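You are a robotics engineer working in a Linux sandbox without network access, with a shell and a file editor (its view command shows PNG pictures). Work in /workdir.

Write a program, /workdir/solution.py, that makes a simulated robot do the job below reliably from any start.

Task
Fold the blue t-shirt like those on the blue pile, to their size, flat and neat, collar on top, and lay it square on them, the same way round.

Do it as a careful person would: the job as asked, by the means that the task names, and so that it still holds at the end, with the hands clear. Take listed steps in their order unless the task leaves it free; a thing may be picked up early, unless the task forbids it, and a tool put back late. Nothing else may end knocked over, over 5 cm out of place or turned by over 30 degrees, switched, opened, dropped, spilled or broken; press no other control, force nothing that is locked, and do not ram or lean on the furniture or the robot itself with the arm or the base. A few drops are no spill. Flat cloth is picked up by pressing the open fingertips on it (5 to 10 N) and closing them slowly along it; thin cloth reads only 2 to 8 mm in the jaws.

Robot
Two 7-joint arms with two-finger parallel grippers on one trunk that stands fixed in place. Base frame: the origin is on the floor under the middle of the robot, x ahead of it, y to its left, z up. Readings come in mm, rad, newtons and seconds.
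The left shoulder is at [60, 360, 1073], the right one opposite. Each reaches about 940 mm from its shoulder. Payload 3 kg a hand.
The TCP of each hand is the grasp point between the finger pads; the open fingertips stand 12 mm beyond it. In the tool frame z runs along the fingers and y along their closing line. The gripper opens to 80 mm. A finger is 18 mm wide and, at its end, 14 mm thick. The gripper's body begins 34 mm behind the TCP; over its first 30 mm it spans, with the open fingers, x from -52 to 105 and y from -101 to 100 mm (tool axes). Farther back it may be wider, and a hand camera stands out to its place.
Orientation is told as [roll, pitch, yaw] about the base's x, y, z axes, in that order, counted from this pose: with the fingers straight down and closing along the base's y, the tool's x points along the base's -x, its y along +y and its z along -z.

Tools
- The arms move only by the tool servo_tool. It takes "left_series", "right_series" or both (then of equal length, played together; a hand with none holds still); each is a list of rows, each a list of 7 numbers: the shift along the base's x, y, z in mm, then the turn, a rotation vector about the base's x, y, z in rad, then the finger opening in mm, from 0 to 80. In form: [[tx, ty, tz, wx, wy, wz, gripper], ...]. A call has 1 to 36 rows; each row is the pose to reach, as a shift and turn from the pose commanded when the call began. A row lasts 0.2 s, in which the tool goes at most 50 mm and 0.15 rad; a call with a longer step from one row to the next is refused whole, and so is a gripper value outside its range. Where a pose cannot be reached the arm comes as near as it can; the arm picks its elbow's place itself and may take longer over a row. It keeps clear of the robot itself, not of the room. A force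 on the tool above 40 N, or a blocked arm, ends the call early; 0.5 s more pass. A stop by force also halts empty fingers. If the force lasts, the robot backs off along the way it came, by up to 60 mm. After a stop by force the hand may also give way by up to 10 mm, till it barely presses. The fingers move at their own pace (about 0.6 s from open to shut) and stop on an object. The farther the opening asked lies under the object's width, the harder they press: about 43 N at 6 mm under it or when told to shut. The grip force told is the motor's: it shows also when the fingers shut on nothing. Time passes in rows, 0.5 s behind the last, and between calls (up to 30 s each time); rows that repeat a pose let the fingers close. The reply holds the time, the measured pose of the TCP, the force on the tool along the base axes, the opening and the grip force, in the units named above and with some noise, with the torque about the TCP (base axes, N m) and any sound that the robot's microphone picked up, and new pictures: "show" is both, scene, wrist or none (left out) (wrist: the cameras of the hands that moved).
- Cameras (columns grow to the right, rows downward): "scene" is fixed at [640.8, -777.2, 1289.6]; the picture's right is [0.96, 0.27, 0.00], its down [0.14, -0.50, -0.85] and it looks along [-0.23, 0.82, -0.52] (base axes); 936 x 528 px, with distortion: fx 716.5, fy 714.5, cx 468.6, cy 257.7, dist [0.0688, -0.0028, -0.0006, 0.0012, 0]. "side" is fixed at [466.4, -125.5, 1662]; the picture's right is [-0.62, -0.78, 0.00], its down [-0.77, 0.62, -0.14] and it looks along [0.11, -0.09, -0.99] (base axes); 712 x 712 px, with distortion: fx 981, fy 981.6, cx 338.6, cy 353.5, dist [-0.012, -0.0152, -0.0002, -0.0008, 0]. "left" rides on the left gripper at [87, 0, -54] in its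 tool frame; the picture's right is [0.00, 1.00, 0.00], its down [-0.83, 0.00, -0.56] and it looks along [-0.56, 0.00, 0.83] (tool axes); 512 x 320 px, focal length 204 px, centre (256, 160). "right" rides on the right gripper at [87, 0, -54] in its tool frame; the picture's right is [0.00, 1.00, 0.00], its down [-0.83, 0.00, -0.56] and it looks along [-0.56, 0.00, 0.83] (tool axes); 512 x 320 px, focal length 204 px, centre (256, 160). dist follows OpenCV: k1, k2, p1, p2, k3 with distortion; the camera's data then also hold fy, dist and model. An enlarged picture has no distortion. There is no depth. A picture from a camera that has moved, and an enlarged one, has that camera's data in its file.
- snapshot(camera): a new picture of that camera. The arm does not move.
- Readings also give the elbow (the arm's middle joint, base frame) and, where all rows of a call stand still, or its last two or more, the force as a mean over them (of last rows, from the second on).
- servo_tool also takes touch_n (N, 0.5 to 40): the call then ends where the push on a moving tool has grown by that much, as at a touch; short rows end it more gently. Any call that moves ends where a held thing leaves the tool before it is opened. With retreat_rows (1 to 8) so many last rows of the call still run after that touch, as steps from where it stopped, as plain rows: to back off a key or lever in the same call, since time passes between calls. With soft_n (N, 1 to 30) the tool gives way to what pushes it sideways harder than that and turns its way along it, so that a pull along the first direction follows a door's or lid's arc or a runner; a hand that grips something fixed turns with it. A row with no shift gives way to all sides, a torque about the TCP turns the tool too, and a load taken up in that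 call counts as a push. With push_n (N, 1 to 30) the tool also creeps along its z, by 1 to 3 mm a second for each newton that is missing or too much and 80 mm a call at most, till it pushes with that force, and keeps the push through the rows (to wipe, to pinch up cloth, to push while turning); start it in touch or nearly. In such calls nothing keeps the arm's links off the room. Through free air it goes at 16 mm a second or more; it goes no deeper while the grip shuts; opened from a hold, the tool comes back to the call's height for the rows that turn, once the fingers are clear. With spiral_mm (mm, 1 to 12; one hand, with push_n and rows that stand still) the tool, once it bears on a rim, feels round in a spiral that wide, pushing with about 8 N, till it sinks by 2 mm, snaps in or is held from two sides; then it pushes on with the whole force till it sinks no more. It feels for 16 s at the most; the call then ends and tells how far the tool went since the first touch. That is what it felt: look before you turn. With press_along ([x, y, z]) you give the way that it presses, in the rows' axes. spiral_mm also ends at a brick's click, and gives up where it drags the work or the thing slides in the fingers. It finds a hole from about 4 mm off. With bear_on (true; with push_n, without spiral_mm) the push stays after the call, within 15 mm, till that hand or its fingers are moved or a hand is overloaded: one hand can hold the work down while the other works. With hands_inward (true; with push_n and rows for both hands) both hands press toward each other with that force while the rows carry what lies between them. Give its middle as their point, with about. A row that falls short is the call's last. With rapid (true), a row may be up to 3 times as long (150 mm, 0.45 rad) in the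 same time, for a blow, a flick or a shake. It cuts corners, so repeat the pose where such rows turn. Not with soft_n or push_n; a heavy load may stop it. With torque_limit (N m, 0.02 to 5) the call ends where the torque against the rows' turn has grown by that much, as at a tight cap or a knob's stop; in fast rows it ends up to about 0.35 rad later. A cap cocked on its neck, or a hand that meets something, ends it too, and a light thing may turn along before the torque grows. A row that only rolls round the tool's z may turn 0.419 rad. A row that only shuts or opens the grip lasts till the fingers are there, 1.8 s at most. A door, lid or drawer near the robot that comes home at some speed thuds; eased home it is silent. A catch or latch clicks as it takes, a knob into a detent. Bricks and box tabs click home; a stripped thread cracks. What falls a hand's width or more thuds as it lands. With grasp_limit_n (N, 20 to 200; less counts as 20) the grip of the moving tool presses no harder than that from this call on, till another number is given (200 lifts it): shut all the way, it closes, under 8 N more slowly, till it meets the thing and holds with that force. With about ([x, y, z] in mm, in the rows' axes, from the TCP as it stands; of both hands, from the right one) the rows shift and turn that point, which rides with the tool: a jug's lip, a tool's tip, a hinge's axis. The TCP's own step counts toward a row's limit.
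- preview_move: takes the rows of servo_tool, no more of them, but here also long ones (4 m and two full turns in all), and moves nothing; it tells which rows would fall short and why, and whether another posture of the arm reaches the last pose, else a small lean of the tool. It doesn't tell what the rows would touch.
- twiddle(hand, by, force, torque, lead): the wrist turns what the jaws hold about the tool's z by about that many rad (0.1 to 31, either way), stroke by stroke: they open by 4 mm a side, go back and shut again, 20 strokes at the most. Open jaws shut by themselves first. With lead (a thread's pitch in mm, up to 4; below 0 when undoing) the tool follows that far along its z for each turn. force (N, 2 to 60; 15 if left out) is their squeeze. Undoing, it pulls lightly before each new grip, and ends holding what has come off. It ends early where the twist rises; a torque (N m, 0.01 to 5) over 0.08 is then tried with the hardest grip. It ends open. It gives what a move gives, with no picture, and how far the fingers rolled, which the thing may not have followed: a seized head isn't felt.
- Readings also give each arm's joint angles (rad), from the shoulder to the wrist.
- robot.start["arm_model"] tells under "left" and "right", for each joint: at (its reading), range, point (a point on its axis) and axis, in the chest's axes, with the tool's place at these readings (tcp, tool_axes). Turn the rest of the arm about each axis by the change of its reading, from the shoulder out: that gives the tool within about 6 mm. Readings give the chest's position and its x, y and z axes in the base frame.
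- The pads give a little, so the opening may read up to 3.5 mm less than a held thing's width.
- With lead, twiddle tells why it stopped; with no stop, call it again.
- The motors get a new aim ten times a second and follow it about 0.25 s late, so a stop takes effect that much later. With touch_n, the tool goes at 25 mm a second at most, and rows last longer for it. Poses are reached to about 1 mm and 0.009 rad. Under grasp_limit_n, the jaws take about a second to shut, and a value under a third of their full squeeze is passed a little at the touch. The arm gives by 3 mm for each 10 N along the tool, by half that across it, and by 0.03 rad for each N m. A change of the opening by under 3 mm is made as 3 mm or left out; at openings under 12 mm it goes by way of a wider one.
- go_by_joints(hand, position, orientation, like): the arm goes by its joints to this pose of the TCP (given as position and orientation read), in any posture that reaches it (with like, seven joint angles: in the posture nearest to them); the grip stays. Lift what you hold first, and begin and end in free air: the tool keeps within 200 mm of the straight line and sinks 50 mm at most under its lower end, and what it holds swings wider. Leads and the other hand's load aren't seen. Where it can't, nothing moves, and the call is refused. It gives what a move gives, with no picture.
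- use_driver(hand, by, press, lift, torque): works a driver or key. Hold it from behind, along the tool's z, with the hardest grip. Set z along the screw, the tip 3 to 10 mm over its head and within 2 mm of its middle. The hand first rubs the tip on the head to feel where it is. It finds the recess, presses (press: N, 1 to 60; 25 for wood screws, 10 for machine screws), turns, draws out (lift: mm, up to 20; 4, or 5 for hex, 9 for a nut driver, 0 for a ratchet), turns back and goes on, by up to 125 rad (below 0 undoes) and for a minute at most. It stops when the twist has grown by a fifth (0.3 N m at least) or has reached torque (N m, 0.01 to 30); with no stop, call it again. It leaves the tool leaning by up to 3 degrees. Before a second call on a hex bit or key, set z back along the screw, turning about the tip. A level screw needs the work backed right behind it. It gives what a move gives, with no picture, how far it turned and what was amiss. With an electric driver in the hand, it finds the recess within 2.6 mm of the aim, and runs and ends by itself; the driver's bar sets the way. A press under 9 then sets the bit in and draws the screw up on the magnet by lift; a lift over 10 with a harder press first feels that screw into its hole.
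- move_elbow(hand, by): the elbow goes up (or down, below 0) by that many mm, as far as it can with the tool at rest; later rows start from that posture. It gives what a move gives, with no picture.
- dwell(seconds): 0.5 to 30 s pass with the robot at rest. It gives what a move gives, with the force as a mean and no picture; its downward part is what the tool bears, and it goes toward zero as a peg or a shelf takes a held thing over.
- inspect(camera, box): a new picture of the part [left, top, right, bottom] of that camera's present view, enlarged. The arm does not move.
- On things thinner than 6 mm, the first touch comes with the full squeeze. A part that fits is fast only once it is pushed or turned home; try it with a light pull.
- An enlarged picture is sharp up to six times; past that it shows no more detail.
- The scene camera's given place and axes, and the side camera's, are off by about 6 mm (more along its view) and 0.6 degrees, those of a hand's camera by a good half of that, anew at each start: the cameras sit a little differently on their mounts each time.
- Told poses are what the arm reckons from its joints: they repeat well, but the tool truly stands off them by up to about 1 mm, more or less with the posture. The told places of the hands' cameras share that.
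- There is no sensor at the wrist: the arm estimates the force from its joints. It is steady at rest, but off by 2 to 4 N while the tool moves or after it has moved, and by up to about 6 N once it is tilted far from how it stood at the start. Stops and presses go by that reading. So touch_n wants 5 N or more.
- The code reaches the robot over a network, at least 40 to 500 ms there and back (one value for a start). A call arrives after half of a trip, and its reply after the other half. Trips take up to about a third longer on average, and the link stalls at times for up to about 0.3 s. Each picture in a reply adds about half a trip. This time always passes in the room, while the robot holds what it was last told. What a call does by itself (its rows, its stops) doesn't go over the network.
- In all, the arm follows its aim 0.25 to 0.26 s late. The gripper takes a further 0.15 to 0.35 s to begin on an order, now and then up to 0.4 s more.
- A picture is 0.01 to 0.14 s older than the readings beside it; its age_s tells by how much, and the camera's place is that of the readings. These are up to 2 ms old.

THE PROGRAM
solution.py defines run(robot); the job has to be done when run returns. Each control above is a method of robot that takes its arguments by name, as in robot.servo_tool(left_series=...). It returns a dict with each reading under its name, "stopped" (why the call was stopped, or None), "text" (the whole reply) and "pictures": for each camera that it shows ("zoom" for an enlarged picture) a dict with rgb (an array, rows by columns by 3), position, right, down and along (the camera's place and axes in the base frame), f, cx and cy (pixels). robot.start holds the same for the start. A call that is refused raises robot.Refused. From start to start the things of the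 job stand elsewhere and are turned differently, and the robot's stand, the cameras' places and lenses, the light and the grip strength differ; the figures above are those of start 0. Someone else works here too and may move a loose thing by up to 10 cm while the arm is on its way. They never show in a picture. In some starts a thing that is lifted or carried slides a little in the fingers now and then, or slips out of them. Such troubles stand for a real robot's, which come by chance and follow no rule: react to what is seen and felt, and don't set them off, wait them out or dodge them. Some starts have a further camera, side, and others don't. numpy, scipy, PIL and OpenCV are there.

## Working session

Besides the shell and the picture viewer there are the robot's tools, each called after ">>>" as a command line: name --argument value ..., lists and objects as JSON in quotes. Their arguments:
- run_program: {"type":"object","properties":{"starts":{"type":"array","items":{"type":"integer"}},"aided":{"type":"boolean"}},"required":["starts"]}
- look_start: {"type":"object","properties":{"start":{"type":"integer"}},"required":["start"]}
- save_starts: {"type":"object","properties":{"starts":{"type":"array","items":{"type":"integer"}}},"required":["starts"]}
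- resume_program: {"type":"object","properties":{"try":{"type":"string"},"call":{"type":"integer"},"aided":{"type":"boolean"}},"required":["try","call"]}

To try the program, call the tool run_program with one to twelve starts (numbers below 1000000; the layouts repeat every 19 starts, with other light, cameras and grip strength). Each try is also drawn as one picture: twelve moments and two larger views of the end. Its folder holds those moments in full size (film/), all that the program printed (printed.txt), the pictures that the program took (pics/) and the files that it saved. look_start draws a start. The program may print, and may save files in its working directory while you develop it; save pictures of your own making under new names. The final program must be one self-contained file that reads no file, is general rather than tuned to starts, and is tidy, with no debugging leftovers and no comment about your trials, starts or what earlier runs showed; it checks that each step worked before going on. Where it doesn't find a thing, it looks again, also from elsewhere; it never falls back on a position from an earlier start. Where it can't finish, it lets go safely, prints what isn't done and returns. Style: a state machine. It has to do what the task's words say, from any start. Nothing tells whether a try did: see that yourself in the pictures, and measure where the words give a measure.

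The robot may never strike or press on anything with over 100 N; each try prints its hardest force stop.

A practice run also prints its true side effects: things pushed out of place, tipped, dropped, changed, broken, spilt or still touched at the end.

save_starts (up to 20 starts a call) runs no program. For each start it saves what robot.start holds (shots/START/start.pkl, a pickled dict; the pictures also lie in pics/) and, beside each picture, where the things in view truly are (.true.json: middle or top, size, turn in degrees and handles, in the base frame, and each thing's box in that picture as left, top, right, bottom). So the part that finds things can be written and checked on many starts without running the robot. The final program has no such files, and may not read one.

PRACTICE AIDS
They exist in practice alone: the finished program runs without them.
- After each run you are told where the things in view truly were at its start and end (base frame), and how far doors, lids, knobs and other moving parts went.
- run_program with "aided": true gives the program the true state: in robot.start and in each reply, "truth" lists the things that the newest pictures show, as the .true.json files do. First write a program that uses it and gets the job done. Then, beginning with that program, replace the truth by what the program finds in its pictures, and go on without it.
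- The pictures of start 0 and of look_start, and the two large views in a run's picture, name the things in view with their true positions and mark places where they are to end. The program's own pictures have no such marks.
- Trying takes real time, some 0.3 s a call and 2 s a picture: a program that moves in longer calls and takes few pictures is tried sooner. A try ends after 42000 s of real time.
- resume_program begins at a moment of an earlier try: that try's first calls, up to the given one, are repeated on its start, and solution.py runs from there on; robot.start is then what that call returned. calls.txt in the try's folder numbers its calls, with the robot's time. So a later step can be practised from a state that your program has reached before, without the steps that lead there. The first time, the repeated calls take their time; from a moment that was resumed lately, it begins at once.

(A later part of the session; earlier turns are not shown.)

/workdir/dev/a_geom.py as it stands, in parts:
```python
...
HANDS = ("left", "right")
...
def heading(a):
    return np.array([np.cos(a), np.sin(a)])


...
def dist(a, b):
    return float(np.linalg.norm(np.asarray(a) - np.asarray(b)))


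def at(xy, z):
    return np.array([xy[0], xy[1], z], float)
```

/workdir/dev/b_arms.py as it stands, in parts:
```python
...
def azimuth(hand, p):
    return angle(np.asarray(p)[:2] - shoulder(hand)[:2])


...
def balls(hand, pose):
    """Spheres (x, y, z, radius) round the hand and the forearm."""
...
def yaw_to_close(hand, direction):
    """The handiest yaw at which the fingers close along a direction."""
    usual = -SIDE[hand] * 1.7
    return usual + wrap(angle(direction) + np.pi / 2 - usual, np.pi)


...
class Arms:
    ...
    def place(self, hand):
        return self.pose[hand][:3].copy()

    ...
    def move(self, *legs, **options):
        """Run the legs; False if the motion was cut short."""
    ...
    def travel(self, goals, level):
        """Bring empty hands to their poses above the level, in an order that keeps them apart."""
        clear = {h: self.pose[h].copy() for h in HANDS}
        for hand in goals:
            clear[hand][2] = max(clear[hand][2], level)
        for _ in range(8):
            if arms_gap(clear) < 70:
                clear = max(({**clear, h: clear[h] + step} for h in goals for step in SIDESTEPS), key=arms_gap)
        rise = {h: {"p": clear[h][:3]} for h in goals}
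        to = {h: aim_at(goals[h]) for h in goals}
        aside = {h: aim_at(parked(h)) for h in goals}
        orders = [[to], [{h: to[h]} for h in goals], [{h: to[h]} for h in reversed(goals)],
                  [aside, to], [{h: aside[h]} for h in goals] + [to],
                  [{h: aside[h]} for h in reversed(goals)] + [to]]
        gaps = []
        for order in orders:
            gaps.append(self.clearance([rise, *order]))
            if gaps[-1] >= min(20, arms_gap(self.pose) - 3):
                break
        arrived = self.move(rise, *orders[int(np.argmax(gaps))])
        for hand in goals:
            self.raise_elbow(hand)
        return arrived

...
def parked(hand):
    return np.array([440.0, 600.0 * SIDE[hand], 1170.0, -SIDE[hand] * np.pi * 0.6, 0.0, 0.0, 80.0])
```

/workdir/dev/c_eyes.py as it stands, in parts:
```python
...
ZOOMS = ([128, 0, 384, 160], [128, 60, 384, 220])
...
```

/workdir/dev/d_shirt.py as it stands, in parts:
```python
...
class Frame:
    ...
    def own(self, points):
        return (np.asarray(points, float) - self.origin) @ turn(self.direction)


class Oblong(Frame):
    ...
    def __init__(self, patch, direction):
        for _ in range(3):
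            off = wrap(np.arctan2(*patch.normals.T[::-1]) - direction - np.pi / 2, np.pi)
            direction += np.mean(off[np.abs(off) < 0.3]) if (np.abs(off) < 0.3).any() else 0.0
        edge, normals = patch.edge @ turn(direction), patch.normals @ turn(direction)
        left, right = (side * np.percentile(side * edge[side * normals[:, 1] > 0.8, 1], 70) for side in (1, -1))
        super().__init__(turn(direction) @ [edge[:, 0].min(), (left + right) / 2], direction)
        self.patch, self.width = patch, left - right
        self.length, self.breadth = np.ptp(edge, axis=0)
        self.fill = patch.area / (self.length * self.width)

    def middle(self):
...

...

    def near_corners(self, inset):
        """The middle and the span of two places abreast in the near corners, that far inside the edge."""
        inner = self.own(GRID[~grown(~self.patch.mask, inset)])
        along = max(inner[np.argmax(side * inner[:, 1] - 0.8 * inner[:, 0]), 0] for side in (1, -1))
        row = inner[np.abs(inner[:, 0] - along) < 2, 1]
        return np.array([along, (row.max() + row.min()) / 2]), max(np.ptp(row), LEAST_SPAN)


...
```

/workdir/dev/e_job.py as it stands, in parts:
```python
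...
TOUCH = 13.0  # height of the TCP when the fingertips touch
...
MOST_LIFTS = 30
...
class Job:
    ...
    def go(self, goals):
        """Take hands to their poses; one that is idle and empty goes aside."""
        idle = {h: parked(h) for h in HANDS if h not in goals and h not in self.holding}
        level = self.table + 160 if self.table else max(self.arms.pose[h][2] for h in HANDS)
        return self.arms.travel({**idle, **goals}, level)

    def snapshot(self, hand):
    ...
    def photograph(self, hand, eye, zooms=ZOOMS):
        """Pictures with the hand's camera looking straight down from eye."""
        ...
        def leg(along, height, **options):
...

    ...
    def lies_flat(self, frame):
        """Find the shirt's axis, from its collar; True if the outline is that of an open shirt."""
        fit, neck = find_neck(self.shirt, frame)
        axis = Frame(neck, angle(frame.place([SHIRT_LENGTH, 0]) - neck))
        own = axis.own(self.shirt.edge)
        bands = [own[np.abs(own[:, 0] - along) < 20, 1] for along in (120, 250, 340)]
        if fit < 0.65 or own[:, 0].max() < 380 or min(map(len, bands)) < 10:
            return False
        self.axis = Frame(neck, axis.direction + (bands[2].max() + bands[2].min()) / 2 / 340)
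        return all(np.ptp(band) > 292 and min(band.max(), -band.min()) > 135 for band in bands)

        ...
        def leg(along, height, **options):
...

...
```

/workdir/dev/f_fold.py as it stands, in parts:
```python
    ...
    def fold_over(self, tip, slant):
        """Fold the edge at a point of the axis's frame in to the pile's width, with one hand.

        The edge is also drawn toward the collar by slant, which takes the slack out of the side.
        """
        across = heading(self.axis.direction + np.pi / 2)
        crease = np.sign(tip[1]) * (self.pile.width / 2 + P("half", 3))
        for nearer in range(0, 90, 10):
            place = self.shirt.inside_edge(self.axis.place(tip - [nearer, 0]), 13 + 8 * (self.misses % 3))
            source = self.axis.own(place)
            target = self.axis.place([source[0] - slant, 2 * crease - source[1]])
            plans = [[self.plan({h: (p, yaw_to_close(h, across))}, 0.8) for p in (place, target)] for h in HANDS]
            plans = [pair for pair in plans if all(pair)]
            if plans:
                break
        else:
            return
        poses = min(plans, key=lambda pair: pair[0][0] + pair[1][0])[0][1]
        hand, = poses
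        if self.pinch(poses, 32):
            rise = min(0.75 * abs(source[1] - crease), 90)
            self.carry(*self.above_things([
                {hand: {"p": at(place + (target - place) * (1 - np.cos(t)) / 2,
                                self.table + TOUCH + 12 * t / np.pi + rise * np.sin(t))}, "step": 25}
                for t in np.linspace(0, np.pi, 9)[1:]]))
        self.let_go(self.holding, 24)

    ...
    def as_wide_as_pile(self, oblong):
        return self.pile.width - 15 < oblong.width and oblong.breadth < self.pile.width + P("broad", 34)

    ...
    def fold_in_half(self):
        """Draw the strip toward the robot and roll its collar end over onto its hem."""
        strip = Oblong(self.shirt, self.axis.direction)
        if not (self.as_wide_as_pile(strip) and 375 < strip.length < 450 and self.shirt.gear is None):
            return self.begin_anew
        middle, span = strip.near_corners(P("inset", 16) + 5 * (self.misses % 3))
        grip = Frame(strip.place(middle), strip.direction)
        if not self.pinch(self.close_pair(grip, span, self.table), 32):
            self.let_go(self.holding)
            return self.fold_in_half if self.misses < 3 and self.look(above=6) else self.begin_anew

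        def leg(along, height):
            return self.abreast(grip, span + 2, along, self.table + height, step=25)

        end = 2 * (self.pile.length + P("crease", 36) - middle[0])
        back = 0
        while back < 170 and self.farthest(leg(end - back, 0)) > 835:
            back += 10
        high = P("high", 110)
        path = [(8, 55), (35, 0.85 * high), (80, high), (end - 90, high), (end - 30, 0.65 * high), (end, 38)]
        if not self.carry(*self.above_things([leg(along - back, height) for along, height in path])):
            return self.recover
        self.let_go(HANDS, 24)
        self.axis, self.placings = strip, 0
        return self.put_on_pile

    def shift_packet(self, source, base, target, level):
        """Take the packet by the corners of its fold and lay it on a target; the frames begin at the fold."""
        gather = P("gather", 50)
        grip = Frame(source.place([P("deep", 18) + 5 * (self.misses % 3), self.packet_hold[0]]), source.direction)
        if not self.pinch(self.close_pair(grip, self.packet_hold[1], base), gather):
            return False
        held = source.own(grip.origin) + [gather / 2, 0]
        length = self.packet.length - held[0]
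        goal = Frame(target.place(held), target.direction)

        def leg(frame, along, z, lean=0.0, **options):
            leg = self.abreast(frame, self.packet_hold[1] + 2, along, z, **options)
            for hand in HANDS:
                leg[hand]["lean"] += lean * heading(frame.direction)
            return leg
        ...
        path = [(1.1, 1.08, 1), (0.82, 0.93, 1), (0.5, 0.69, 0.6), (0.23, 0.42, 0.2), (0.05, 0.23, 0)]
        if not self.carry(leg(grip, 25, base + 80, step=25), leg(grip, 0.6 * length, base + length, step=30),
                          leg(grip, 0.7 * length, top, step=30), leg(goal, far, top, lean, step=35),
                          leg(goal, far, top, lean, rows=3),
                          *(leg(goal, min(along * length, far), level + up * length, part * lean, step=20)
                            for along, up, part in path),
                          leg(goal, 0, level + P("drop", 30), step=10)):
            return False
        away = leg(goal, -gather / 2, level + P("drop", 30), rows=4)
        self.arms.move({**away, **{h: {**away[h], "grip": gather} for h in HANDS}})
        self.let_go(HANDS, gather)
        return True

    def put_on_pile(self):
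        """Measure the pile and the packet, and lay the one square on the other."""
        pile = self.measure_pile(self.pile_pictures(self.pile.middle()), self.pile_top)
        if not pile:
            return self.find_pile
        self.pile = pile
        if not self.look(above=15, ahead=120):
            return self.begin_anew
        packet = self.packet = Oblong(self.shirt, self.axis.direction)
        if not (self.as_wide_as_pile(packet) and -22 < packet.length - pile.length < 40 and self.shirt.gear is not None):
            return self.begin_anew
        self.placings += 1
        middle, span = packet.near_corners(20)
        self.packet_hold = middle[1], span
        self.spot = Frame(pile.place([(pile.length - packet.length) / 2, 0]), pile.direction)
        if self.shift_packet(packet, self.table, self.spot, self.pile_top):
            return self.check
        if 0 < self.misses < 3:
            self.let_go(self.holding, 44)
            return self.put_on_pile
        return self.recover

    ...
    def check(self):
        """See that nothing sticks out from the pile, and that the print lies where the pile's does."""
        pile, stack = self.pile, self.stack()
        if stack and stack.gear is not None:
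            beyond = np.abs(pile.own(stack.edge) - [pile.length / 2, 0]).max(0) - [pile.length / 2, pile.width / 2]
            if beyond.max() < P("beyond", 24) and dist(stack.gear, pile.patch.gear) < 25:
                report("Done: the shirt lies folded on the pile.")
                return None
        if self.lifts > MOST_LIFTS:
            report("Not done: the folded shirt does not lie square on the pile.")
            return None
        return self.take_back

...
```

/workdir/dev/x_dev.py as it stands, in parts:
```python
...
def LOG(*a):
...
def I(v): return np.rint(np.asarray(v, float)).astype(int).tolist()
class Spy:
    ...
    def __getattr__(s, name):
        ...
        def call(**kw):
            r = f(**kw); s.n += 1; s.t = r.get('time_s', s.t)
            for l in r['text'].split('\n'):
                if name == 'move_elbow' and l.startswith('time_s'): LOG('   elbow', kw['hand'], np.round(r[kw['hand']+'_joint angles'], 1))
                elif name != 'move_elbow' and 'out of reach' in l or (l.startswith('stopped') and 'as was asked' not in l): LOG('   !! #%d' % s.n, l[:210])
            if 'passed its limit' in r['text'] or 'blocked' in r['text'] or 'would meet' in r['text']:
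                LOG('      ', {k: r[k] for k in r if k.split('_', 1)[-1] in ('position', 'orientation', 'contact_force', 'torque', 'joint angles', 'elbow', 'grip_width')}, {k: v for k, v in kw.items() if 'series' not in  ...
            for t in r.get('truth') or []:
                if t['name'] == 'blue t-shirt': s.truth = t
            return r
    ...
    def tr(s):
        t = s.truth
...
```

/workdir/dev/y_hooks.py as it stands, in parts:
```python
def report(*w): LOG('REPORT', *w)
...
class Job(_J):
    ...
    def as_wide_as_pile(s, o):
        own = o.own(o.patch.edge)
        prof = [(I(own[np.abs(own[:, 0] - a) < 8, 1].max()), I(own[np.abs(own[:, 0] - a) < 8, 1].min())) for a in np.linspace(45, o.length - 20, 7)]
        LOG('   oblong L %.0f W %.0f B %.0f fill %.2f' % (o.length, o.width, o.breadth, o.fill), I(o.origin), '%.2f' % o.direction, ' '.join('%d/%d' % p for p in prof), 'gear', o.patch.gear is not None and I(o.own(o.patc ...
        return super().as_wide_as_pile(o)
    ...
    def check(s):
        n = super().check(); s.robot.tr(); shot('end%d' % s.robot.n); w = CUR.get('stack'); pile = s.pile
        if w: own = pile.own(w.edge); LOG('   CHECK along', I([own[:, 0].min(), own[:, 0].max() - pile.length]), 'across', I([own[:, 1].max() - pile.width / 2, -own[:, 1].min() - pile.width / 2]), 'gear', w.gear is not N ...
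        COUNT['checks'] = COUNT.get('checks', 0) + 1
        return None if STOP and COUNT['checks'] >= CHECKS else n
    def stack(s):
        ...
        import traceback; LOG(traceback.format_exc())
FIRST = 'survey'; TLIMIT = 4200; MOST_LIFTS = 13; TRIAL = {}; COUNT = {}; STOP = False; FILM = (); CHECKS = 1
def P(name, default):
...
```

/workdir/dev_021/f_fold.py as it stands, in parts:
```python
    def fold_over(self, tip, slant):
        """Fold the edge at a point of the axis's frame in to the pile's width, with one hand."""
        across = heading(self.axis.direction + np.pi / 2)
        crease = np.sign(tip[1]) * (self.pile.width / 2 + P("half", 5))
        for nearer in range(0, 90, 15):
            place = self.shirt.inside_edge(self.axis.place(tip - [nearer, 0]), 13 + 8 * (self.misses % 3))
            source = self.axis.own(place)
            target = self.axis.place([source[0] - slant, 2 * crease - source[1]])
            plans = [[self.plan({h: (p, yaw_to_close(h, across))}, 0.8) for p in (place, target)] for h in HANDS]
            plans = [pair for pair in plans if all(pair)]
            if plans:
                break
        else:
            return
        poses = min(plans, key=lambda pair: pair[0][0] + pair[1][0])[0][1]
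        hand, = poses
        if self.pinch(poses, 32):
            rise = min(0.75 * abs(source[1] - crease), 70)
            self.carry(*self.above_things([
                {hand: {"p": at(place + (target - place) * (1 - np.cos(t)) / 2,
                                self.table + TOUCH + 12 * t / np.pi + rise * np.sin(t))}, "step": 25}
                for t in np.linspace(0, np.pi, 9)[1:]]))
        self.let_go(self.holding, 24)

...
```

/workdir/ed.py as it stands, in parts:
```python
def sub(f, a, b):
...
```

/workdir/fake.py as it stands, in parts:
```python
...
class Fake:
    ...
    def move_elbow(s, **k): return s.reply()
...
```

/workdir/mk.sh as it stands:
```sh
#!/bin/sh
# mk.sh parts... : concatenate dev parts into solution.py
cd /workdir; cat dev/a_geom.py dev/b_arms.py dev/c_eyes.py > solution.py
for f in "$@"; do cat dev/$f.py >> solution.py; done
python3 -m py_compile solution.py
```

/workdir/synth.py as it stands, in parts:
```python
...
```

```bash
cd /workdir; python3 - <<'E'
from ed import sub
sub('b_arms','''        for hand in goals:
            self.raise_elbow(hand)
        return arrived

    def raise_elbow(self, hand):
        """Bring back an elbow that has wandered from above the arm."""
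        if dist(self.now[hand + "_elbow"], balls(hand, self.pose[hand])[-1, :3]) > 110:
            try:
                self.now = self.robot.move_elbow(hand=hand, by=300)
            except self.robot.Refused:
                pass
''','''        for hand in goals:
            self.straighten(hand)
        return arrived

    def straighten(self, hand):
        """Untwist a parked arm, or bring back an elbow that has wandered from above the arm."""
        pose, joints = self.pose[hand], self.now[hand + "_joint angles"]
        try:
            if abs(joints[2]) > 1.5 and dist(pose[:3], parked(hand)[:3]) < 20:
                like = [azimuth(hand, pose), 0.0, 0.0, joints[3], 0.0, joints[5], joints[6]]
                self.now = self.robot.go_by_joints(hand=hand, position=self.now[hand + "_position"],
                                                   orientation=self.now[hand + "_orientation"], like=like)
            elif dist(self.now[hand + "_elbow"], balls(hand, pose)[-1, :3]) > 110:
                self.now = self.robot.move_elbow(hand=hand, by=300)
        except self.robot.Refused:
            pass
''')
sub('e_job','''        idle = {h: parked(h) for h in HANDS if h not in goals and h not in self.holding}
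        level = self.table + 160 if self.table else max(self.arms.pose[h][2] for h in HANDS)
        return self.arms.travel({**idle, **goals}, level)
''','''        aside = {h: parked(h) for h in HANDS if h not in self.holding}
        level = self.table + 160 if self.table else max(self.arms.pose[h][2] for h in HANDS)
        if self.arms.travel({**aside, **goals}, level):
            return True
        self.arms.travel(aside, level)
        return self.arms.travel({**aside, **goals}, level)
''')
sub('e_job','if fit < 0.65 or','if fit < 0.72 or')
sub('e_job','np.ptp(band) > 292','np.ptp(band) > 298')
sub('f_fold','P("half", 3)','P("half", 5)')
sub('f_fold','''        return self.pile.width - 15 < oblong.width and oblong.breadth < self.pile.width + P("broad", 34)''',
'''        """True if the width is the pile's and nothing sticks out from the sides."""
        return -13 < oblong.width - self.pile.width < 22 and oblong.overhang(oblong.patch)[1] < 14''')
sub('d_shirt','''        self.patch, self.width = patch, left - right
        self.length, self.breadth = np.ptp(edge, axis=0)
''','''        self.patch, self.length, self.width = patch, np.ptp(edge[:, 0]), left - right
''')
sub('d_shirt','''    def near_corners(''','''    def overhang(self, patch):
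        """How far a patch reaches beyond the ends and beyond the sides."""
        half = np.array([self.length, self.width]) / 2
        return np.abs(self.own(patch.edge) - [half[0], 0]).max(0) - half

    def gear_from_collar(self):
        return self.own(self.patch.gear) - [self.length, 0]

    def near_corners(''')
sub('f_fold','''        if not (self.as_wide_as_pile(packet) and -22 < packet.length - pile.length < 40 and self.shirt.gear is not None):''',
'''        if not (self.as_wide_as_pile(packet) and -8 < packet.length - pile.length < 35 and self.shirt.gear is not None
                and dist(packet.gear_from_collar(), pile.gear_from_collar()) < 24):''')
sub('f_fold','''        pile, stack = self.pile, self.stack()
        if stack and stack.gear is not None:
            beyond = np.abs(pile.own(stack.edge) - [pile.length / 2, 0]).max(0) - [pile.length / 2, pile.width / 2]
            if beyond.max() < P("beyond", 24) and dist(stack.gear, pile.patch.gear) < 25:
                report("Done: the shirt lies folded on the pile.")
                return None
''','''        stack, gear = self.stack(), self.spot.place(self.packet.own(self.packet.patch.gear))
        if stack and stack.gear is not None and self.pile.overhang(stack).max() < 22 and dist(stack.gear, gear) < 18:
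            report("Done: the shirt lies folded on the pile.")
            return None
''')
sub('f_fold','''"""See that nothing sticks out from the pile, and that the print lies where the pile's does."""''','''"""See that nothing sticks out from the pile, and that the print lies where it should."""''')
sub('f_fold','[gather / 2, 0]','[gather / 2 - P("shift", 8), 0]')
sub('f_fold','leg(goal, -gather / 2,','leg(goal, -P("retreat", 25),')
sub('f_fold','P("crease", 36)','P("crease", 40)')
sub('y_hooks',"(o.length, o.width, o.breadth, o.fill)","(o.length, o.width, o.overhang(o.patch)[1], o.fill)")
sub('y_hooks',"W %.0f B %.0f","W %.0f out %.0f")
sub('y_hooks',"I(pile.own(w.gear) - pile.own(pile.patch.gear)))","I(s.spot.own(w.gear) - s.packet.own(s.packet.patch.gear)), 'pilegear', I(pile.gear_from_collar()))\n        if PRESS and not n: press(s)")
sub('y_hooks',"FIRST = 'survey';","PRESS = False; FIRST = 'survey';")
sub('x_dev',"if name == 'move_elbow' and l.startswith('time_s'): LOG('   elbow',","if name in ('move_elbow', 'go_by_joints') and l.startswith('time_s'): LOG('   ' + name,")
open('dev/y_hooks.py','a').write('''def press(s):
    pile = s.pile; m = pile.middle()
    s.photograph('left', at([max(m[0] - 20, 400), m[1] - 110], s.table + 400), ZOOMS[:1]); s.photograph('left', at([max(m[0] - 20, 400), m[1] - 10], s.table + 400), ZOOMS[:1])
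    for a in (22, 70):
        plan = s.plan({'left': (pile.place([a, 0]), yaw_to_close('left', heading(pile.direction + np.pi / 2)))}, 0.1, s.pile_top)
        if not plan: LOG('   no press plan'); return
        pose = plan[1]['left']; s.go({'left': np.r_[pose[:2], pose[2] + 110, pose[3:6], 70]})
        s.arms.move({'left': {'z': pose[2] + 45}}); s.arms.move({'left': {'z': pose[2] - 4}, 'step': 2}, touch_n=8); z = s.arms.pose['left'][2]
        s.arms.move({'left': {'z': pose[2] + 110}}); CUR['last'] = 'press'; s.stack(); LOG('   PRESS', a, I(z - TOUCH - s.pile_top)); s.robot.tr()
''')
E
cat > dev/z_exp.py <<'E'
STOP = 1; TLIMIT = 10000; MOST_LIFTS = 50; CHECKS = 2; PRESS = True
TRIAL = {'shift': [8, 2], 'retreat': [25, 37]}
E
./mk.sh d_shirt e_job f_fold x_dev y_hooks z_exp; python3 synth.py runs/021_start66 364 -31 0.03; python3 fake.py /tmp/syn 4 4 4 5 5 6 7 7 7 7 | cut -c1-200 | tail -12; nproc; free -g | head -2
```

```text
   look 8 area 40 gear [593, -9] None
   oblong L 227 W 180 out 1 fill 1.00 [515, -26] 0.03 91/-90 90/-90 90/-90 90/-90 90/-90 89/-90 90/-91 gear [79, 15]
   pinch {'l': ([530, 45, 753], 3.0, [-1.5, 0.0, -0.2], 0), 'r': ([535, -97, 753], 3.0, [1.6, -0.0, 0.2], 0)}
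   P shift 8
   P retreat 25
   let go {'l': ([504, 325, 786], np.float64(50.0)), 'r': ([570, 197, 786], np.float64(50.0))}
[10/191 #91] check
REPORT Done: the shirt lies folded on the pile.
   CHECK along [4, -4] across [-1, -2] gear [4, 6] pilegear [-145, 21]
   PRESS 22 0
   PRESS 70 0

2
               total        used        free      shared  buff/cache   available
Mem:               3           0           3           0           0           3
```

>>> run_program --starts '[76,78,79,82,83,86,88,90,91,92,93,94]' --aided true

```text
start 76: the program ran to its end; ended at 1104 s after 330 calls; force stops 0; side effects: none; picture: runs/027_start76/film.png
truly, at the start (base frame, mm): blue t-shirt middle [603.0, -240.0, 762.0], its own corners (two of the hem, then the upper outer ends) [[551.0, -262.0, 743.0], [607.0, -234.0, 742.0], [634.0, -303.0, 741.0], [561.0, -124.0, 742.0]], the middle of its top edge [649.0, -206.0, 742.0], 22% lying open; folded blue t-shirt middle [732.0, 40.0, 771.0], turned -88.0 degrees; folded blue t-shirt middle [742.0, 45.0, 750.0], turned -91.0 degrees; blue pilot middle [678.0, 272.0, 758.0], turned -90.0 degrees; wing strut middle [790.0, 275.0, 792.0], turned -90.0 degrees; red pilot middle [538.0, 272.0, 758.0], turned -90.0 degrees; wing strut middle [790.0, 313.0, 792.0], turned -90.0 degrees; brass sleeve middle [678.0, 332.0, 762.0], turned -90.0 degrees; wooden propeller middle [744.0, 332.0, 768.0], turned -90.0 degrees; wing thumb nut middle [608.0, 322.0, 746.0], turned -90.0 degrees; wing strut middle [790.0, 351.0, 792.0], turned -90.0 degrees; yellow cloth middle [706.0, -567.0, 761.0], its own corners [[640.0, -506.0, 741.0], [594.0, -568.0, 761.0], [812.0, -644.0, 743.0], [751.0, -455.0,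 743.0]], 24% lying open; strut block middle [768.0, 332.0, 755.0], turned -90.0 degrees
truly, at the end (base frame, mm): blue t-shirt middle [542.0, -312.0, 750.0], its own corners (two of the hem, then the upper outer ends) [[622.0, -116.0, 742.0], [748.0, -407.0, 742.0], [526.0, -463.0, 781.0], [451.0, -127.0, 748.0]], the middle of its top edge [539.0, -359.0, 752.0], 60% lying open; black engine middle [503.0, 482.0, 757.0], turned -96.0 degrees

start 78: the program ran to its end; ended at 1097 s after 360 calls; force stops 0; side effects: none; picture: runs/027_start78/film.png
truly, at the start (base frame, mm): blue t-shirt middle [562.0, 8.0, 762.0], its own corners (two of the hem, then the upper outer ends) [[510.0, -12.0, 743.0], [567.0, 13.0, 742.0], [590.0, -56.0, 741.0], [526.0, 126.0, 742.0]], the middle of its top edge [610.0, 40.0, 742.0], 22% lying open; yellow cloth middle [656.0, -367.0, 761.0], its own corners [[590.0, -306.0, 741.0], [544.0, -368.0, 761.0], [762.0, -444.0, 743.0], [701.0, -255.0, 743.0]], 24% lying open; folded blue t-shirt middle [685.0, 255.0, 771.0], turned -111.0 degrees; folded blue t-shirt middle [694.0, 259.0, 750.0], turned -114.0 degrees; red pilot middle [488.0, 472.0, 758.0], turned -90.0 degrees; blue pilot middle [628.0, 472.0, 758.0], turned -90.0 degrees
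truly, at the end (base frame, mm): blue t-shirt middle [524.0, -51.0, 747.0], its own corners (two of the hem, then the upper outer ends) [[736.0, 53.0, 751.0], [689.0, -132.0, 752.0], [482.0, -225.0, 741.0], [473.0, 108.0, 741.0]], the middle of its top edge [364.0, -58.0, 707.0], 69% lying open; black engine middle [453.0, 682.0, 757.0], turned -96.0 degrees; red pilot middle [488.0, 472.0, 758.0], turned -90.0 degrees

start 79: the program ran to its end; ended at 521 s after 192 calls; force stops 0; side effects: none; picture: runs/027_start79/film.png
truly, at the start (base frame, mm): blue t-shirt middle [614.0, -239.0, 762.0], its own corners (two of the hem, then the upper outer ends) [[573.0, -277.0, 743.0], [616.0, -232.0, 742.0], [664.0, -288.0, 741.0], [537.0, -143.0, 741.0]], the middle of its top edge [647.0, -192.0, 742.0], 22% lying open; yellow cloth middle [606.0, -617.0, 761.0], its own corners [[540.0, -556.0, 741.0], [494.0, -618.0, 761.0], [712.0, -694.0, 743.0], [651.0, -505.0, 743.0]], 24% lying open; folded blue t-shirt middle [492.0, 58.0, 771.0], turned -90.0 degrees; folded blue t-shirt middle [502.0, 61.0, 750.0], turned -93.0 degrees; red pilot middle [438.0, 222.0, 758.0], turned -90.0 degrees
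truly, at the end (base frame, mm): blue t-shirt middle [485.0, 62.0, 793.0], its own corners (two of the hem, then the upper outer ends) [[533.0, 64.0, 799.0], [549.0, -14.0, 790.0], [523.0, 65.0, 796.0], [535.0, 40.0, 799.0]], the middle of its top edge [602.0, 66.0, 783.0], 31% lying open; biplane fuselage middle [568.0, 527.0, 812.0], turned -90.0 degrees; yellow cloth middle [606.0, -617.0, 761.0], its own corners [[540.0, -556.0, 741.0], [494.0, -618.0, 761.0], [712.0, -694.0, 743.0], [651.0, -505.0, 743.0]], 24% lying open; black engine middle [403.0, 432.0, 757.0], turned -96.0 degrees

start 82: the program ran to its end; ended at 1189 s after 384 calls; force stops 0; side effects: none; picture: runs/027_start82/film.png
truly, at the start (base frame, mm): blue t-shirt middle [505.0, 0.0, 762.0], its own corners (two of the hem, then the upper outer ends) [[450.0, -8.0, 743.0], [510.0, 4.0, 742.0], [519.0, -69.0, 741.0], [495.0, 123.0, 741.0]], the middle of its top edge [559.0, 21.0, 742.0], 22% lying open; folded blue t-shirt middle [579.0, 271.0, 771.0], turned -62.0 degrees; folded blue t-shirt middle [585.0, 276.0, 750.0], turned -64.0 degrees; yellow cloth middle [556.0, -367.0, 761.0], its own corners [[490.0, -306.0, 741.0], [444.0, -368.0, 761.0], [662.0, -444.0, 743.0], [601.0, -255.0, 743.0]], 24% lying open; wing strut middle [640.0, 475.0, 792.0], turned -90.0 degrees; wing strut middle [640.0, 513.0, 792.0], turned -90.0 degrees; blue pilot middle [528.0, 472.0, 758.0], turned -90.0 degrees; wooden propeller middle [594.0, 532.0, 768.0], turned -90.0 degrees; wing strut middle [640.0, 551.0, 792.0], turned -90.0 degrees; strut block middle [618.0, 532.0, 755.0], turned -90.0 degrees; brass sleeve middle [528.0, 532.0, 762.0], turned -90.0 degrees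; wing strut middle [640.0, 589.0, 792.0], turned -90.0 degrees
truly, at the end (base frame, mm): blue t-shirt middle [715.0, -107.0, 756.0], its own corners (two of the hem, then the upper outer ends) [[800.0, -61.0, 742.0], [776.0, -150.0, 746.0], [763.0, -89.0, 753.0], [692.0, -94.0, 752.0]], the middle of its top edge [823.0, -83.0, 742.0], 28% lying open; brass sleeve middle [528.0, 582.0, 762.0], turned -90.0 degrees; brass sleeve middle [528.0, 532.0, 762.0], turned -90.0 degrees; wing thumb nut middle [458.0, 582.0, 746.0], turned -90.0 degrees; red tail fin middle [378.0, 562.0, 768.0], turned -82.0 degrees; wing strut middle [640.0, 589.0, 792.0], turned -90.0 degrees; wooden propeller middle [594.0, 532.0, 768.0], turned -90.0 degrees; wing thumb nut middle [458.0, 522.0, 746.0], turned -90.0 degrees; wing strut middle [640.0, 551.0, 792.0], turned -90.0 degrees; black engine middle [353.0, 682.0, 757.0], turned -96.0 degrees; red pilot middle [388.0, 472.0, 758.0], turned -90.0 degrees; wing strut middle [640.0, 513.0, 792.0], turned -90.0 degrees; blue pilot middle [528.0, 472.0, 758.0], turned -90.0 degrees; biplane fuselage middle [518.0, 777.0, 812.0], turned -90.0 degrees; wing strut middle [640.0, 475.0, 792.0], turned -90.0 degrees

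start 83: the program ran to its end; ended at 1095 s after 317 calls; force stops 0; side effects: none; picture: runs/027_start83/film.png
truly, at the start (base frame, mm): blue t-shirt middle [636.0, -189.0, 762.0], its own corners (two of the hem, then the upper outer ends) [[589.0, -219.0, 743.0], [639.0, -182.0, 742.0], [677.0, -245.0, 741.0], [577.0, -81.0, 742.0]], the middle of its top edge [677.0, -147.0, 742.0], 22% lying open; folded blue t-shirt middle [703.0, 115.0, 771.0], turned -75.0 degrees; red pilot middle [488.0, 272.0, 758.0], turned -90.0 degrees; folded blue t-shirt middle [713.0, 128.0, 750.0], turned -78.0 degrees; blue pilot middle [628.0, 272.0, 758.0], turned -90.0 degrees; wing thumb nut middle [558.0, 322.0, 746.0], turned -90.0 degrees; wing strut middle [740.0, 275.0, 792.0], turned -90.0 degrees; brass sleeve middle [628.0, 332.0, 762.0], turned -90.0 degrees; yellow cloth middle [656.0, -567.0, 761.0], its own corners [[590.0, -506.0, 741.0], [544.0, -568.0, 761.0], [762.0, -644.0, 743.0], [701.0, -455.0, 743.0]], 24% lying open; red tail fin middle [478.0, 362.0, 768.0], turned -82.0 degrees; wooden propeller middle [694.0, 332.0, 768.0], turned -90.0 degrees; wing strut middle [740.0, 313.0, 792.0], turned -90.0 degrees; wing thumb nut middle [558.0, 382.0, 746.0], turned -90.0 degrees
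truly, at the end (base frame, mm): blue t-shirt middle [621.0, -245.0, 747.0], its own corners (two of the hem, then the upper outer ends) [[777.0, -99.0, 751.0], [820.0, -212.0, 744.0], [526.0, -343.0, 763.0], [475.0, -54.0, 743.0]], the middle of its top edge [434.0, -309.0, 742.0], 72% lying open; black engine middle [453.0, 482.0, 757.0], turned -96.0 degrees; biplane fuselage middle [618.0, 577.0, 812.0], turned -90.0 degrees

start 86: the program ran to its end; ended at 1029 s after 298 calls; force stops 1, the hardest at 40 N; side effects: none; picture: runs/027_start86/film.png
truly, at the start (base frame, mm): blue t-shirt middle [611.0, -176.0, 762.0], its own corners (two of the hem, then the upper outer ends) [[567.0, -210.0, 743.0], [614.0, -170.0, 742.0], [657.0, -230.0, 741.0], [543.0, -74.0, 742.0]], the middle of its top edge [648.0, -132.0, 742.0], 22% lying open; folded blue t-shirt middle [736.0, 150.0, 771.0], turned -118.0 degrees; red pilot middle [538.0, 322.0, 758.0], turned -90.0 degrees; folded blue t-shirt middle [745.0, 154.0, 750.0], turned -120.0 degrees; blue pilot middle [678.0, 322.0, 758.0], turned -90.0 degrees; wing thumb nut middle [608.0, 372.0, 746.0], turned -90.0 degrees; red tail fin middle [528.0, 412.0, 768.0], turned -82.0 degrees; brass sleeve middle [678.0, 382.0, 762.0], turned -90.0 degrees; yellow cloth middle [706.0, -517.0, 761.0], its own corners [[640.0, -456.0, 741.0], [594.0, -518.0, 761.0], [812.0, -594.0, 743.0], [751.0, -405.0, 743.0]], 24% lying open; wooden propeller middle [744.0, 382.0, 768.0], turned -90.0 degrees; wing thumb nut middle [608.0, 432.0, 746.0], turned -90.0 degrees; wing strut middle [790.0, 363.0, 792.0], turned -90.0 degrees; brass sleeve middle [678.0, 432.0, 762.0], turned -90.0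 degrees; strut block middle [768.0, 382.0, 755.0], turned -90.0 degrees; wing strut middle [790.0, 401.0, 792.0], turned -90.0 degrees; wing strut middle [790.0, 439.0, 792.0], turned -90.0 degrees
truly, at the end (base frame, mm): blue t-shirt middle [559.0, -172.0, 746.0], its own corners (two of the hem, then the upper outer ends) [[757.0, -17.0, 742.0], [768.0, -317.0, 750.0], [479.0, -412.0, 751.0], [467.0, 71.0, 758.0]], the middle of its top edge [542.0, -163.0, 746.0], 72% lying open; black engine middle [503.0, 532.0, 757.0], turned -96.0 degrees

start 88: the program ran to its end; ended at 1132 s after 401 calls; force stops 0; side effects: none; picture: runs/027_start88/film.png
truly, at the start (base frame, mm): blue t-shirt middle [718.0, -219.0, 762.0], its own corners (two of the hem, then the upper outer ends) [[664.0, -232.0, 743.0], [723.0, -214.0, 742.0], [738.0, -286.0, 741.0], [696.0, -98.0, 742.0]], the middle of its top edge [769.0, -193.0, 742.0], 22% lying open; folded blue t-shirt middle [743.0, 155.0, 771.0], turned -65.0 degrees; folded blue t-shirt middle [750.0, 161.0, 750.0], turned -68.0 degrees; red pilot middle [588.0, 322.0, 758.0], turned -90.0 degrees; blue pilot middle [728.0, 322.0, 758.0], turned -90.0 degrees; wing strut middle [840.0, 325.0, 792.0], turned -90.0 degrees; yellow cloth middle [756.0, -517.0, 761.0], its own corners [[690.0, -456.0, 741.0], [644.0, -518.0, 761.0], [862.0, -594.0, 743.0], [801.0, -405.0, 743.0]], 24% lying open; wing thumb nut middle [658.0, 372.0, 746.0], turned -90.0 degrees; brass sleeve middle [728.0, 382.0, 762.0], turned -90.0 degrees; wing strut middle [840.0, 363.0, 792.0], turned -90.0 degrees; wooden propeller middle [794.0, 382.0, 768.0], turned -90.0 degrees; red tail fin middle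 [578.0, 412.0, 768.0], turned -82.0 degrees; wing strut middle [840.0, 401.0, 792.0], turned -90.0 degrees; brass sleeve middle [728.0, 432.0, 762.0], turned -90.0 degrees; strut block middle [818.0, 382.0, 755.0], turned -90.0 degrees; wing thumb nut middle [658.0, 432.0, 746.0], turned -90.0 degrees
truly, at the end (base frame, mm): blue t-shirt middle [685.0, -131.0, 749.0], its own corners (two of the hem, then the upper outer ends) [[868.0, -99.0, 761.0], [904.0, -163.0, 761.0], [635.0, -138.0, 769.0], [593.0, -165.0, 753.0]], the middle of its top edge [493.0, -156.0, 744.0], 53% lying open; black engine middle [553.0, 532.0, 757.0], turned -96.0 degrees

start 90: the program ran to its end; ended at 1474 s after 674 calls; force stops 2, the hardest at 124 N; side effects: none; picture: runs/027_start90/film.png
truly, at the start (base frame, mm): blue t-shirt middle [475.0, 61.0, 762.0], its own corners (two of the hem, then the upper outer ends) [[426.0, 36.0, 743.0], [479.0, 67.0, 742.0], [511.0, 1.0, 741.0], [426.0, 174.0, 741.0]], the middle of its top edge [519.0, 98.0, 742.0], 22% lying open; folded blue t-shirt middle [386.0, 326.0, 771.0], turned -98.0 degrees; folded blue t-shirt middle [396.0, 322.0, 750.0], turned -101.0 degrees; wing strut middle [590.0, 525.0, 792.0], turned -90.0 degrees; yellow cloth middle [505.0, -317.0, 761.0], its own corners [[440.0, -256.0, 741.0], [394.0, -318.0, 761.0], [612.0, -394.0, 743.0], [551.0, -205.0, 743.0]], 24% lying open; blue pilot middle [478.0, 522.0, 758.0], turned -90.0 degrees; wing strut middle [590.0, 563.0, 792.0], turned -90.0 degrees; wooden propeller middle [544.0, 582.0, 768.0], turned -90.0 degrees; wing strut middle [590.0, 601.0, 792.0], turned -90.0 degrees; brass sleeve middle [478.0, 582.0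, 762.0], turned -90.0 degrees; strut block middle [568.0, 582.0, 755.0], turned -90.0 degrees; red pilot middle [338.0, 522.0, 758.0], turned -90.0 degrees; wing thumb nut middle [408.0, 572.0, 746.0], turned -90.0 degrees; wing strut middle [590.0, 639.0, 792.0], turned -90.0 degrees; brass sleeve middle [478.0, 632.0, 762.0], turned -90.0 degrees
truly, at the end (base frame, mm): blue t-shirt middle [429.0, -21.0, 746.0], its own corners (two of the hem, then the upper outer ends) [[631.0, -170.0, 749.0], [617.0, 142.0, 753.0], [339.0, 188.0, 748.0], [353.0, -265.0, 742.0]], the middle of its top edge [429.0, -29.0, 742.0], 71% lying open; wing strut middle [590.0, 601.0, 792.0], turned -90.0 degrees; wooden propeller middle [544.0, 582.0, 768.0], turned -90.0 degrees; wing strut middle [590.0, 563.0, 792.0], turned -90.0 degrees; wing strut middle [590.0, 639.0, 792.0], turned -90.0 degrees; brass sleeve middle [478.0, 582.0, 762.0], turned -90.0 degrees; brass sleeve middle [478.0, 632.0, 762.0], turned -90.0 degrees; wing strut middle [590.0, 525.0, 792.0], turned -90.0 degrees; blue pilot middle [478.0, 522.0, 758.0], turned -90.0 degrees; wing thumb nut middle [408.0, 572.0, 746.0], turned -90.0 degrees; wing thumb nut middle [408.0, 632.0, 746.0], turned -90.0 degrees; red tail fin middle [328.0, 612.0, 768.0], turned -82.0 degrees; red pilot middle [338.0, 522.0, 758.0], turned -90.0 degrees; strut block middle [568.0, 582.0, 755.0], turned -90.0 degrees

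start 91: the program ran to its end; ended at 1058 s after 345 calls; force stops 1, the hardest at 45 N; side effects: none; picture: runs/027_start91/film.png
truly, at the start (base frame, mm): blue t-shirt middle [469.0, 26.0, 762.0], its own corners (two of the hem, then the upper outer ends) [[429.0, -12.0, 743.0], [471.0, 33.0, 742.0], [520.0, -22.0, 741.0], [390.0, 121.0, 741.0]], the middle of its top edge [501.0, 74.0, 742.0], 22% lying open; yellow cloth middle [505.0, -317.0, 761.0], its own corners [[440.0, -256.0, 741.0], [394.0, -318.0, 761.0], [612.0, -394.0, 743.0], [551.0, -205.0, 743.0]], 24% lying open; folded blue t-shirt middle [473.0, 300.0, 771.0], turned -90.0 degrees; folded blue t-shirt middle [483.0, 303.0, 750.0], turned -92.0 degrees; wing strut middle [590.0, 525.0, 792.0], turned -90.0 degrees; wing strut middle [590.0, 563.0, 792.0], turned -90.0 degrees; blue pilot middle [478.0, 522.0, 758.0], turned -90.0 degrees
truly, at the end (base frame, mm): blue t-shirt middle [380.0, 4.0, 753.0], its own corners (two of the hem, then the upper outer ends) [[520.0, -114.0, 742.0], [407.0, -231.0, 742.0], [507.0, 67.0, 746.0], [399.0, 28.0, 763.0]], the middle of its top edge [285.0, 166.0, 747.0], 48% lying open; wing strut middle [590.0, 601.0, 792.0], turned -90.0 degrees; wooden propeller middle [544.0, 582.0, 768.0], turned -90.0 degrees; wing strut middle [590.0, 563.0, 792.0], turned -90.0 degrees; wing strut middle [590.0, 639.0, 792.0], turned -90.0 degrees; brass sleeve middle [478.0, 582.0, 762.0], turned -90.0 degrees; brass sleeve middle [478.0, 632.0, 762.0], turned -90.0 degrees; wing strut middle [590.0, 525.0, 792.0], turned -90.0 degrees; blue pilot middle [478.0, 522.0, 758.0], turned -90.0 degrees; wing thumb nut middle [408.0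, 572.0, 746.0], turned -90.0 degrees; wing thumb nut middle [408.0, 632.0, 746.0], turned -90.0 degrees; red tail fin middle [328.0, 612.0, 768.0], turned -82.0 degrees; red pilot middle [338.0, 522.0, 758.0], turned -90.0 degrees; strut block middle [568.0, 582.0, 755.0], turned -90.0 degrees

start 92: the program ran to its end; ended at 1000 s after 287 calls; force stops 0; side effects: none; picture: runs/027_start92/film.png
truly, at the start (base frame, mm): blue t-shirt middle [583.0, -279.0, 762.0], its own corners (two of the hem, then the upper outer ends) [[536.0, -308.0, 743.0], [586.0, -272.0, 742.0], [624.0, -336.0, 741.0], [525.0, -170.0, 742.0]], the middle of its top edge [624.0, -238.0, 742.0], 22% lying open; folded blue t-shirt middle [534.0, -9.0, 771.0], turned -112.0 degrees; folded blue t-shirt middle [544.0, -5.0, 750.0], turned -115.0 degrees; red pilot middle [438.0, 172.0, 758.0], turned -90.0 degrees; blue pilot middle [578.0, 172.0, 758.0], turned -90.0 degrees; wing strut middle [690.0, 175.0, 792.0], turned -90.0 degrees; wing thumb nut middle [508.0, 222.0, 746.0], turned -90.0 degrees; brass sleeve middle [578.0, 232.0, 762.0], turned -90.0 degrees; wing strut middle [690.0, 213.0, 792.0], turned -90.0 degrees; wooden propeller middle [644.0, 232.0, 768.0], turned -90.0 degrees; red tail fin middle [428.0, 262.0, 768.0], turned -82.0 degrees; strut block middle [668.0, 232.0, 755.0], turned -90.0 degrees; wing thumb nut middle [508.0, 282.0, 746.0], turned -90.0 degrees; brass sleeve middle [578.0, 282.0, 762.0], turned -90.0 degrees; wing strut middle [690.0, 251.0, 792.0], turned -90.0 degrees
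truly, at the end (base frame, mm): blue t-shirt middle [505.0, -472.0, 760.0], its own corners (two of the hem, then the upper outer ends) [[456.0, -659.0, 742.0], [415.0, -628.0, 742.0], [569.0, -482.0, 741.0], [547.0, -395.0, 741.0]], the middle of its top edge [546.0, -295.0, 761.0], 30% lying open; biplane fuselage middle [568.0, 477.0, 812.0], turned -90.0 degrees; yellow cloth middle [606.0, -667.0, 760.0], its own corners [[540.0, -604.0, 741.0], [494.0, -667.0, 761.0], [712.0, -744.0, 743.0], [652.0, -555.0, 744.0]], 24% lying open

start 93: the program ran to its end; ended at 1121 s after 363 calls; force stops 0; side effects: none; picture: runs/027_start93/film.png
truly, at the start (base frame, mm): blue t-shirt middle [636.0, -92.0, 762.0], its own corners (two of the hem, then the upper outer ends) [[583.0, -108.0, 743.0], [641.0, -87.0, 742.0], [660.0, -158.0, 741.0], [609.0, 28.0, 741.0]], the middle of its top edge [687.0, -64.0, 742.0], 22% lying open; folded blue t-shirt middle [743.0, 128.0, 771.0], turned -81.0 degrees; folded blue t-shirt middle [754.0, 139.0, 750.0], turned -84.0 degrees; blue pilot middle [678.0, 372.0, 758.0], turned -90.0 degrees; wing strut middle [790.0, 375.0, 792.0], turned -90.0 degrees; red pilot middle [538.0, 372.0, 758.0], turned -90.0 degrees; yellow cloth middle [705.0, -467.0, 761.0], its own corners [[640.0, -406.0, 741.0], [594.0, -468.0, 761.0], [812.0, -544.0, 743.0], [751.0, -356.0, 743.0]], 24% lying open; wing strut middle [790.0, 413.0, 792.0], turned -90.0 degrees; brass sleeve middle [678.0, 432.0, 762.0], turned -90.0 degrees; wooden propeller middle [744.0, 432.0, 768.0], turned -90.0 degrees; wing thumb nut middle [608.0, 422.0, 746.0], turned -90.0 degrees; strut block middle [768.0, 432.0, 755.0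], turned -90.0 degrees; wing strut middle [790.0, 451.0, 792.0], turned -90.0 degrees; brass sleeve middle [678.0, 482.0, 762.0], turned -90.0 degrees; red tail fin middle [528.0, 462.0, 768.0], turned -82.0 degrees; wing strut middle [790.0, 489.0, 792.0], turned -90.0 degrees
truly, at the end (base frame, mm): blue t-shirt middle [548.0, -187.0, 746.0], its own corners (two of the hem, then the upper outer ends) [[729.0, -296.0, 757.0], [475.0, -400.0, 766.0], [648.0, -197.0, 741.0], [631.0, 15.0, 755.0]], the middle of its top edge [455.0, -21.0, 742.0], 59% lying open; black engine middle [503.0, 582.0, 757.0], turned -96.0 degrees; red tail fin middle [528.0, 462.0, 768.0], turned -82.0 degrees

start 94: the program ran to its end; ended at 1104 s after 388 calls; force stops 0; side effects: none; picture: runs/027_start94/film.png
truly, at the start (base frame, mm): blue t-shirt middle [452.0, 21.0, 762.0], its own corners (two of the hem, then the upper outer ends) [[401.0, -1.0, 743.0], [457.0, 27.0, 742.0], [483.0, -42.0, 741.0], [412.0, 137.0, 741.0]], the middle of its top edge [499.0, 54.0, 742.0], 22% lying open; yellow cloth middle [556.0, -367.0, 761.0], its own corners [[490.0, -306.0, 741.0], [444.0, -368.0, 761.0], [662.0, -444.0, 743.0], [601.0, -255.0, 743.0]], 24% lying open; folded blue t-shirt middle [480.0, 290.0, 771.0], turned -95.0 degrees; folded blue t-shirt middle [490.0, 288.0, 750.0], turned -98.0 degrees; wing strut middle [640.0, 475.0, 792.0], turned -90.0 degrees; wing strut middle [640.0, 513.0, 792.0], turned -90.0 degrees; blue pilot middle [528.0, 472.0, 758.0], turned -90.0 degrees; wooden propeller middle [594.0, 532.0, 768.0], turned -90.0 degrees; wing strut middle [640.0, 551.0, 792.0], turned -90.0 degrees; brass sleeve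 middle [528.0, 532.0, 762.0], turned -90.0 degrees; strut block middle [618.0, 532.0, 755.0], turned -90.0 degrees; wing thumb nut middle [458.0, 522.0, 746.0], turned -90.0 degrees; wing strut middle [640.0, 589.0, 792.0], turned -90.0 degrees; brass sleeve middle [528.0, 582.0, 762.0], turned -90.0 degrees; wing thumb nut middle [458.0, 582.0, 746.0], turned -90.0 degrees
truly, at the end (base frame, mm): blue t-shirt middle [451.0, 3.0, 746.0], its own corners (two of the hem, then the upper outer ends) [[239.0, -111.0, 683.0], [417.0, -93.0, 741.0], [708.0, -32.0, 741.0], [331.0, 187.0, 767.0]], the middle of its top edge [537.0, 151.0, 742.0], 68% lying open; brass sleeve middle [528.0, 582.0, 762.0], turned -90.0 degrees; brass sleeve middle [528.0, 532.0, 762.0], turned -90.0 degrees; wing thumb nut middle [458.0, 582.0, 746.0], turned -90.0 degrees; red tail fin middle [378.0, 562.0, 768.0], turned -82.0 degrees; wing strut middle [640.0, 589.0, 792.0], turned -90.0 degrees; wooden propeller middle [594.0, 532.0, 768.0], turned -90.0 degrees; wing strut middle [640.0, 551.0, 792.0], turned -90.0 degrees; wing thumb nut middle [458.0, 522.0, 746.0], turned -90.0 degrees; black engine middle [353.0, 682.0, 757.0], turned -96.0 degrees; wing strut middle [640.0, 513.0, 792.0], turned -90.0 degrees; red pilot middle [388.0, 472.0, 758.0], turned -90.0 degrees; blue pilot middle [528.0, 472.0, 758.0], turned -90.0 degrees; biplane fuselage middle [518.0, 777.0, 812.0], turned -90.0 degrees; wing strut middle [640.0, 475.0, 792.0], turned -90.0 degrees
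```

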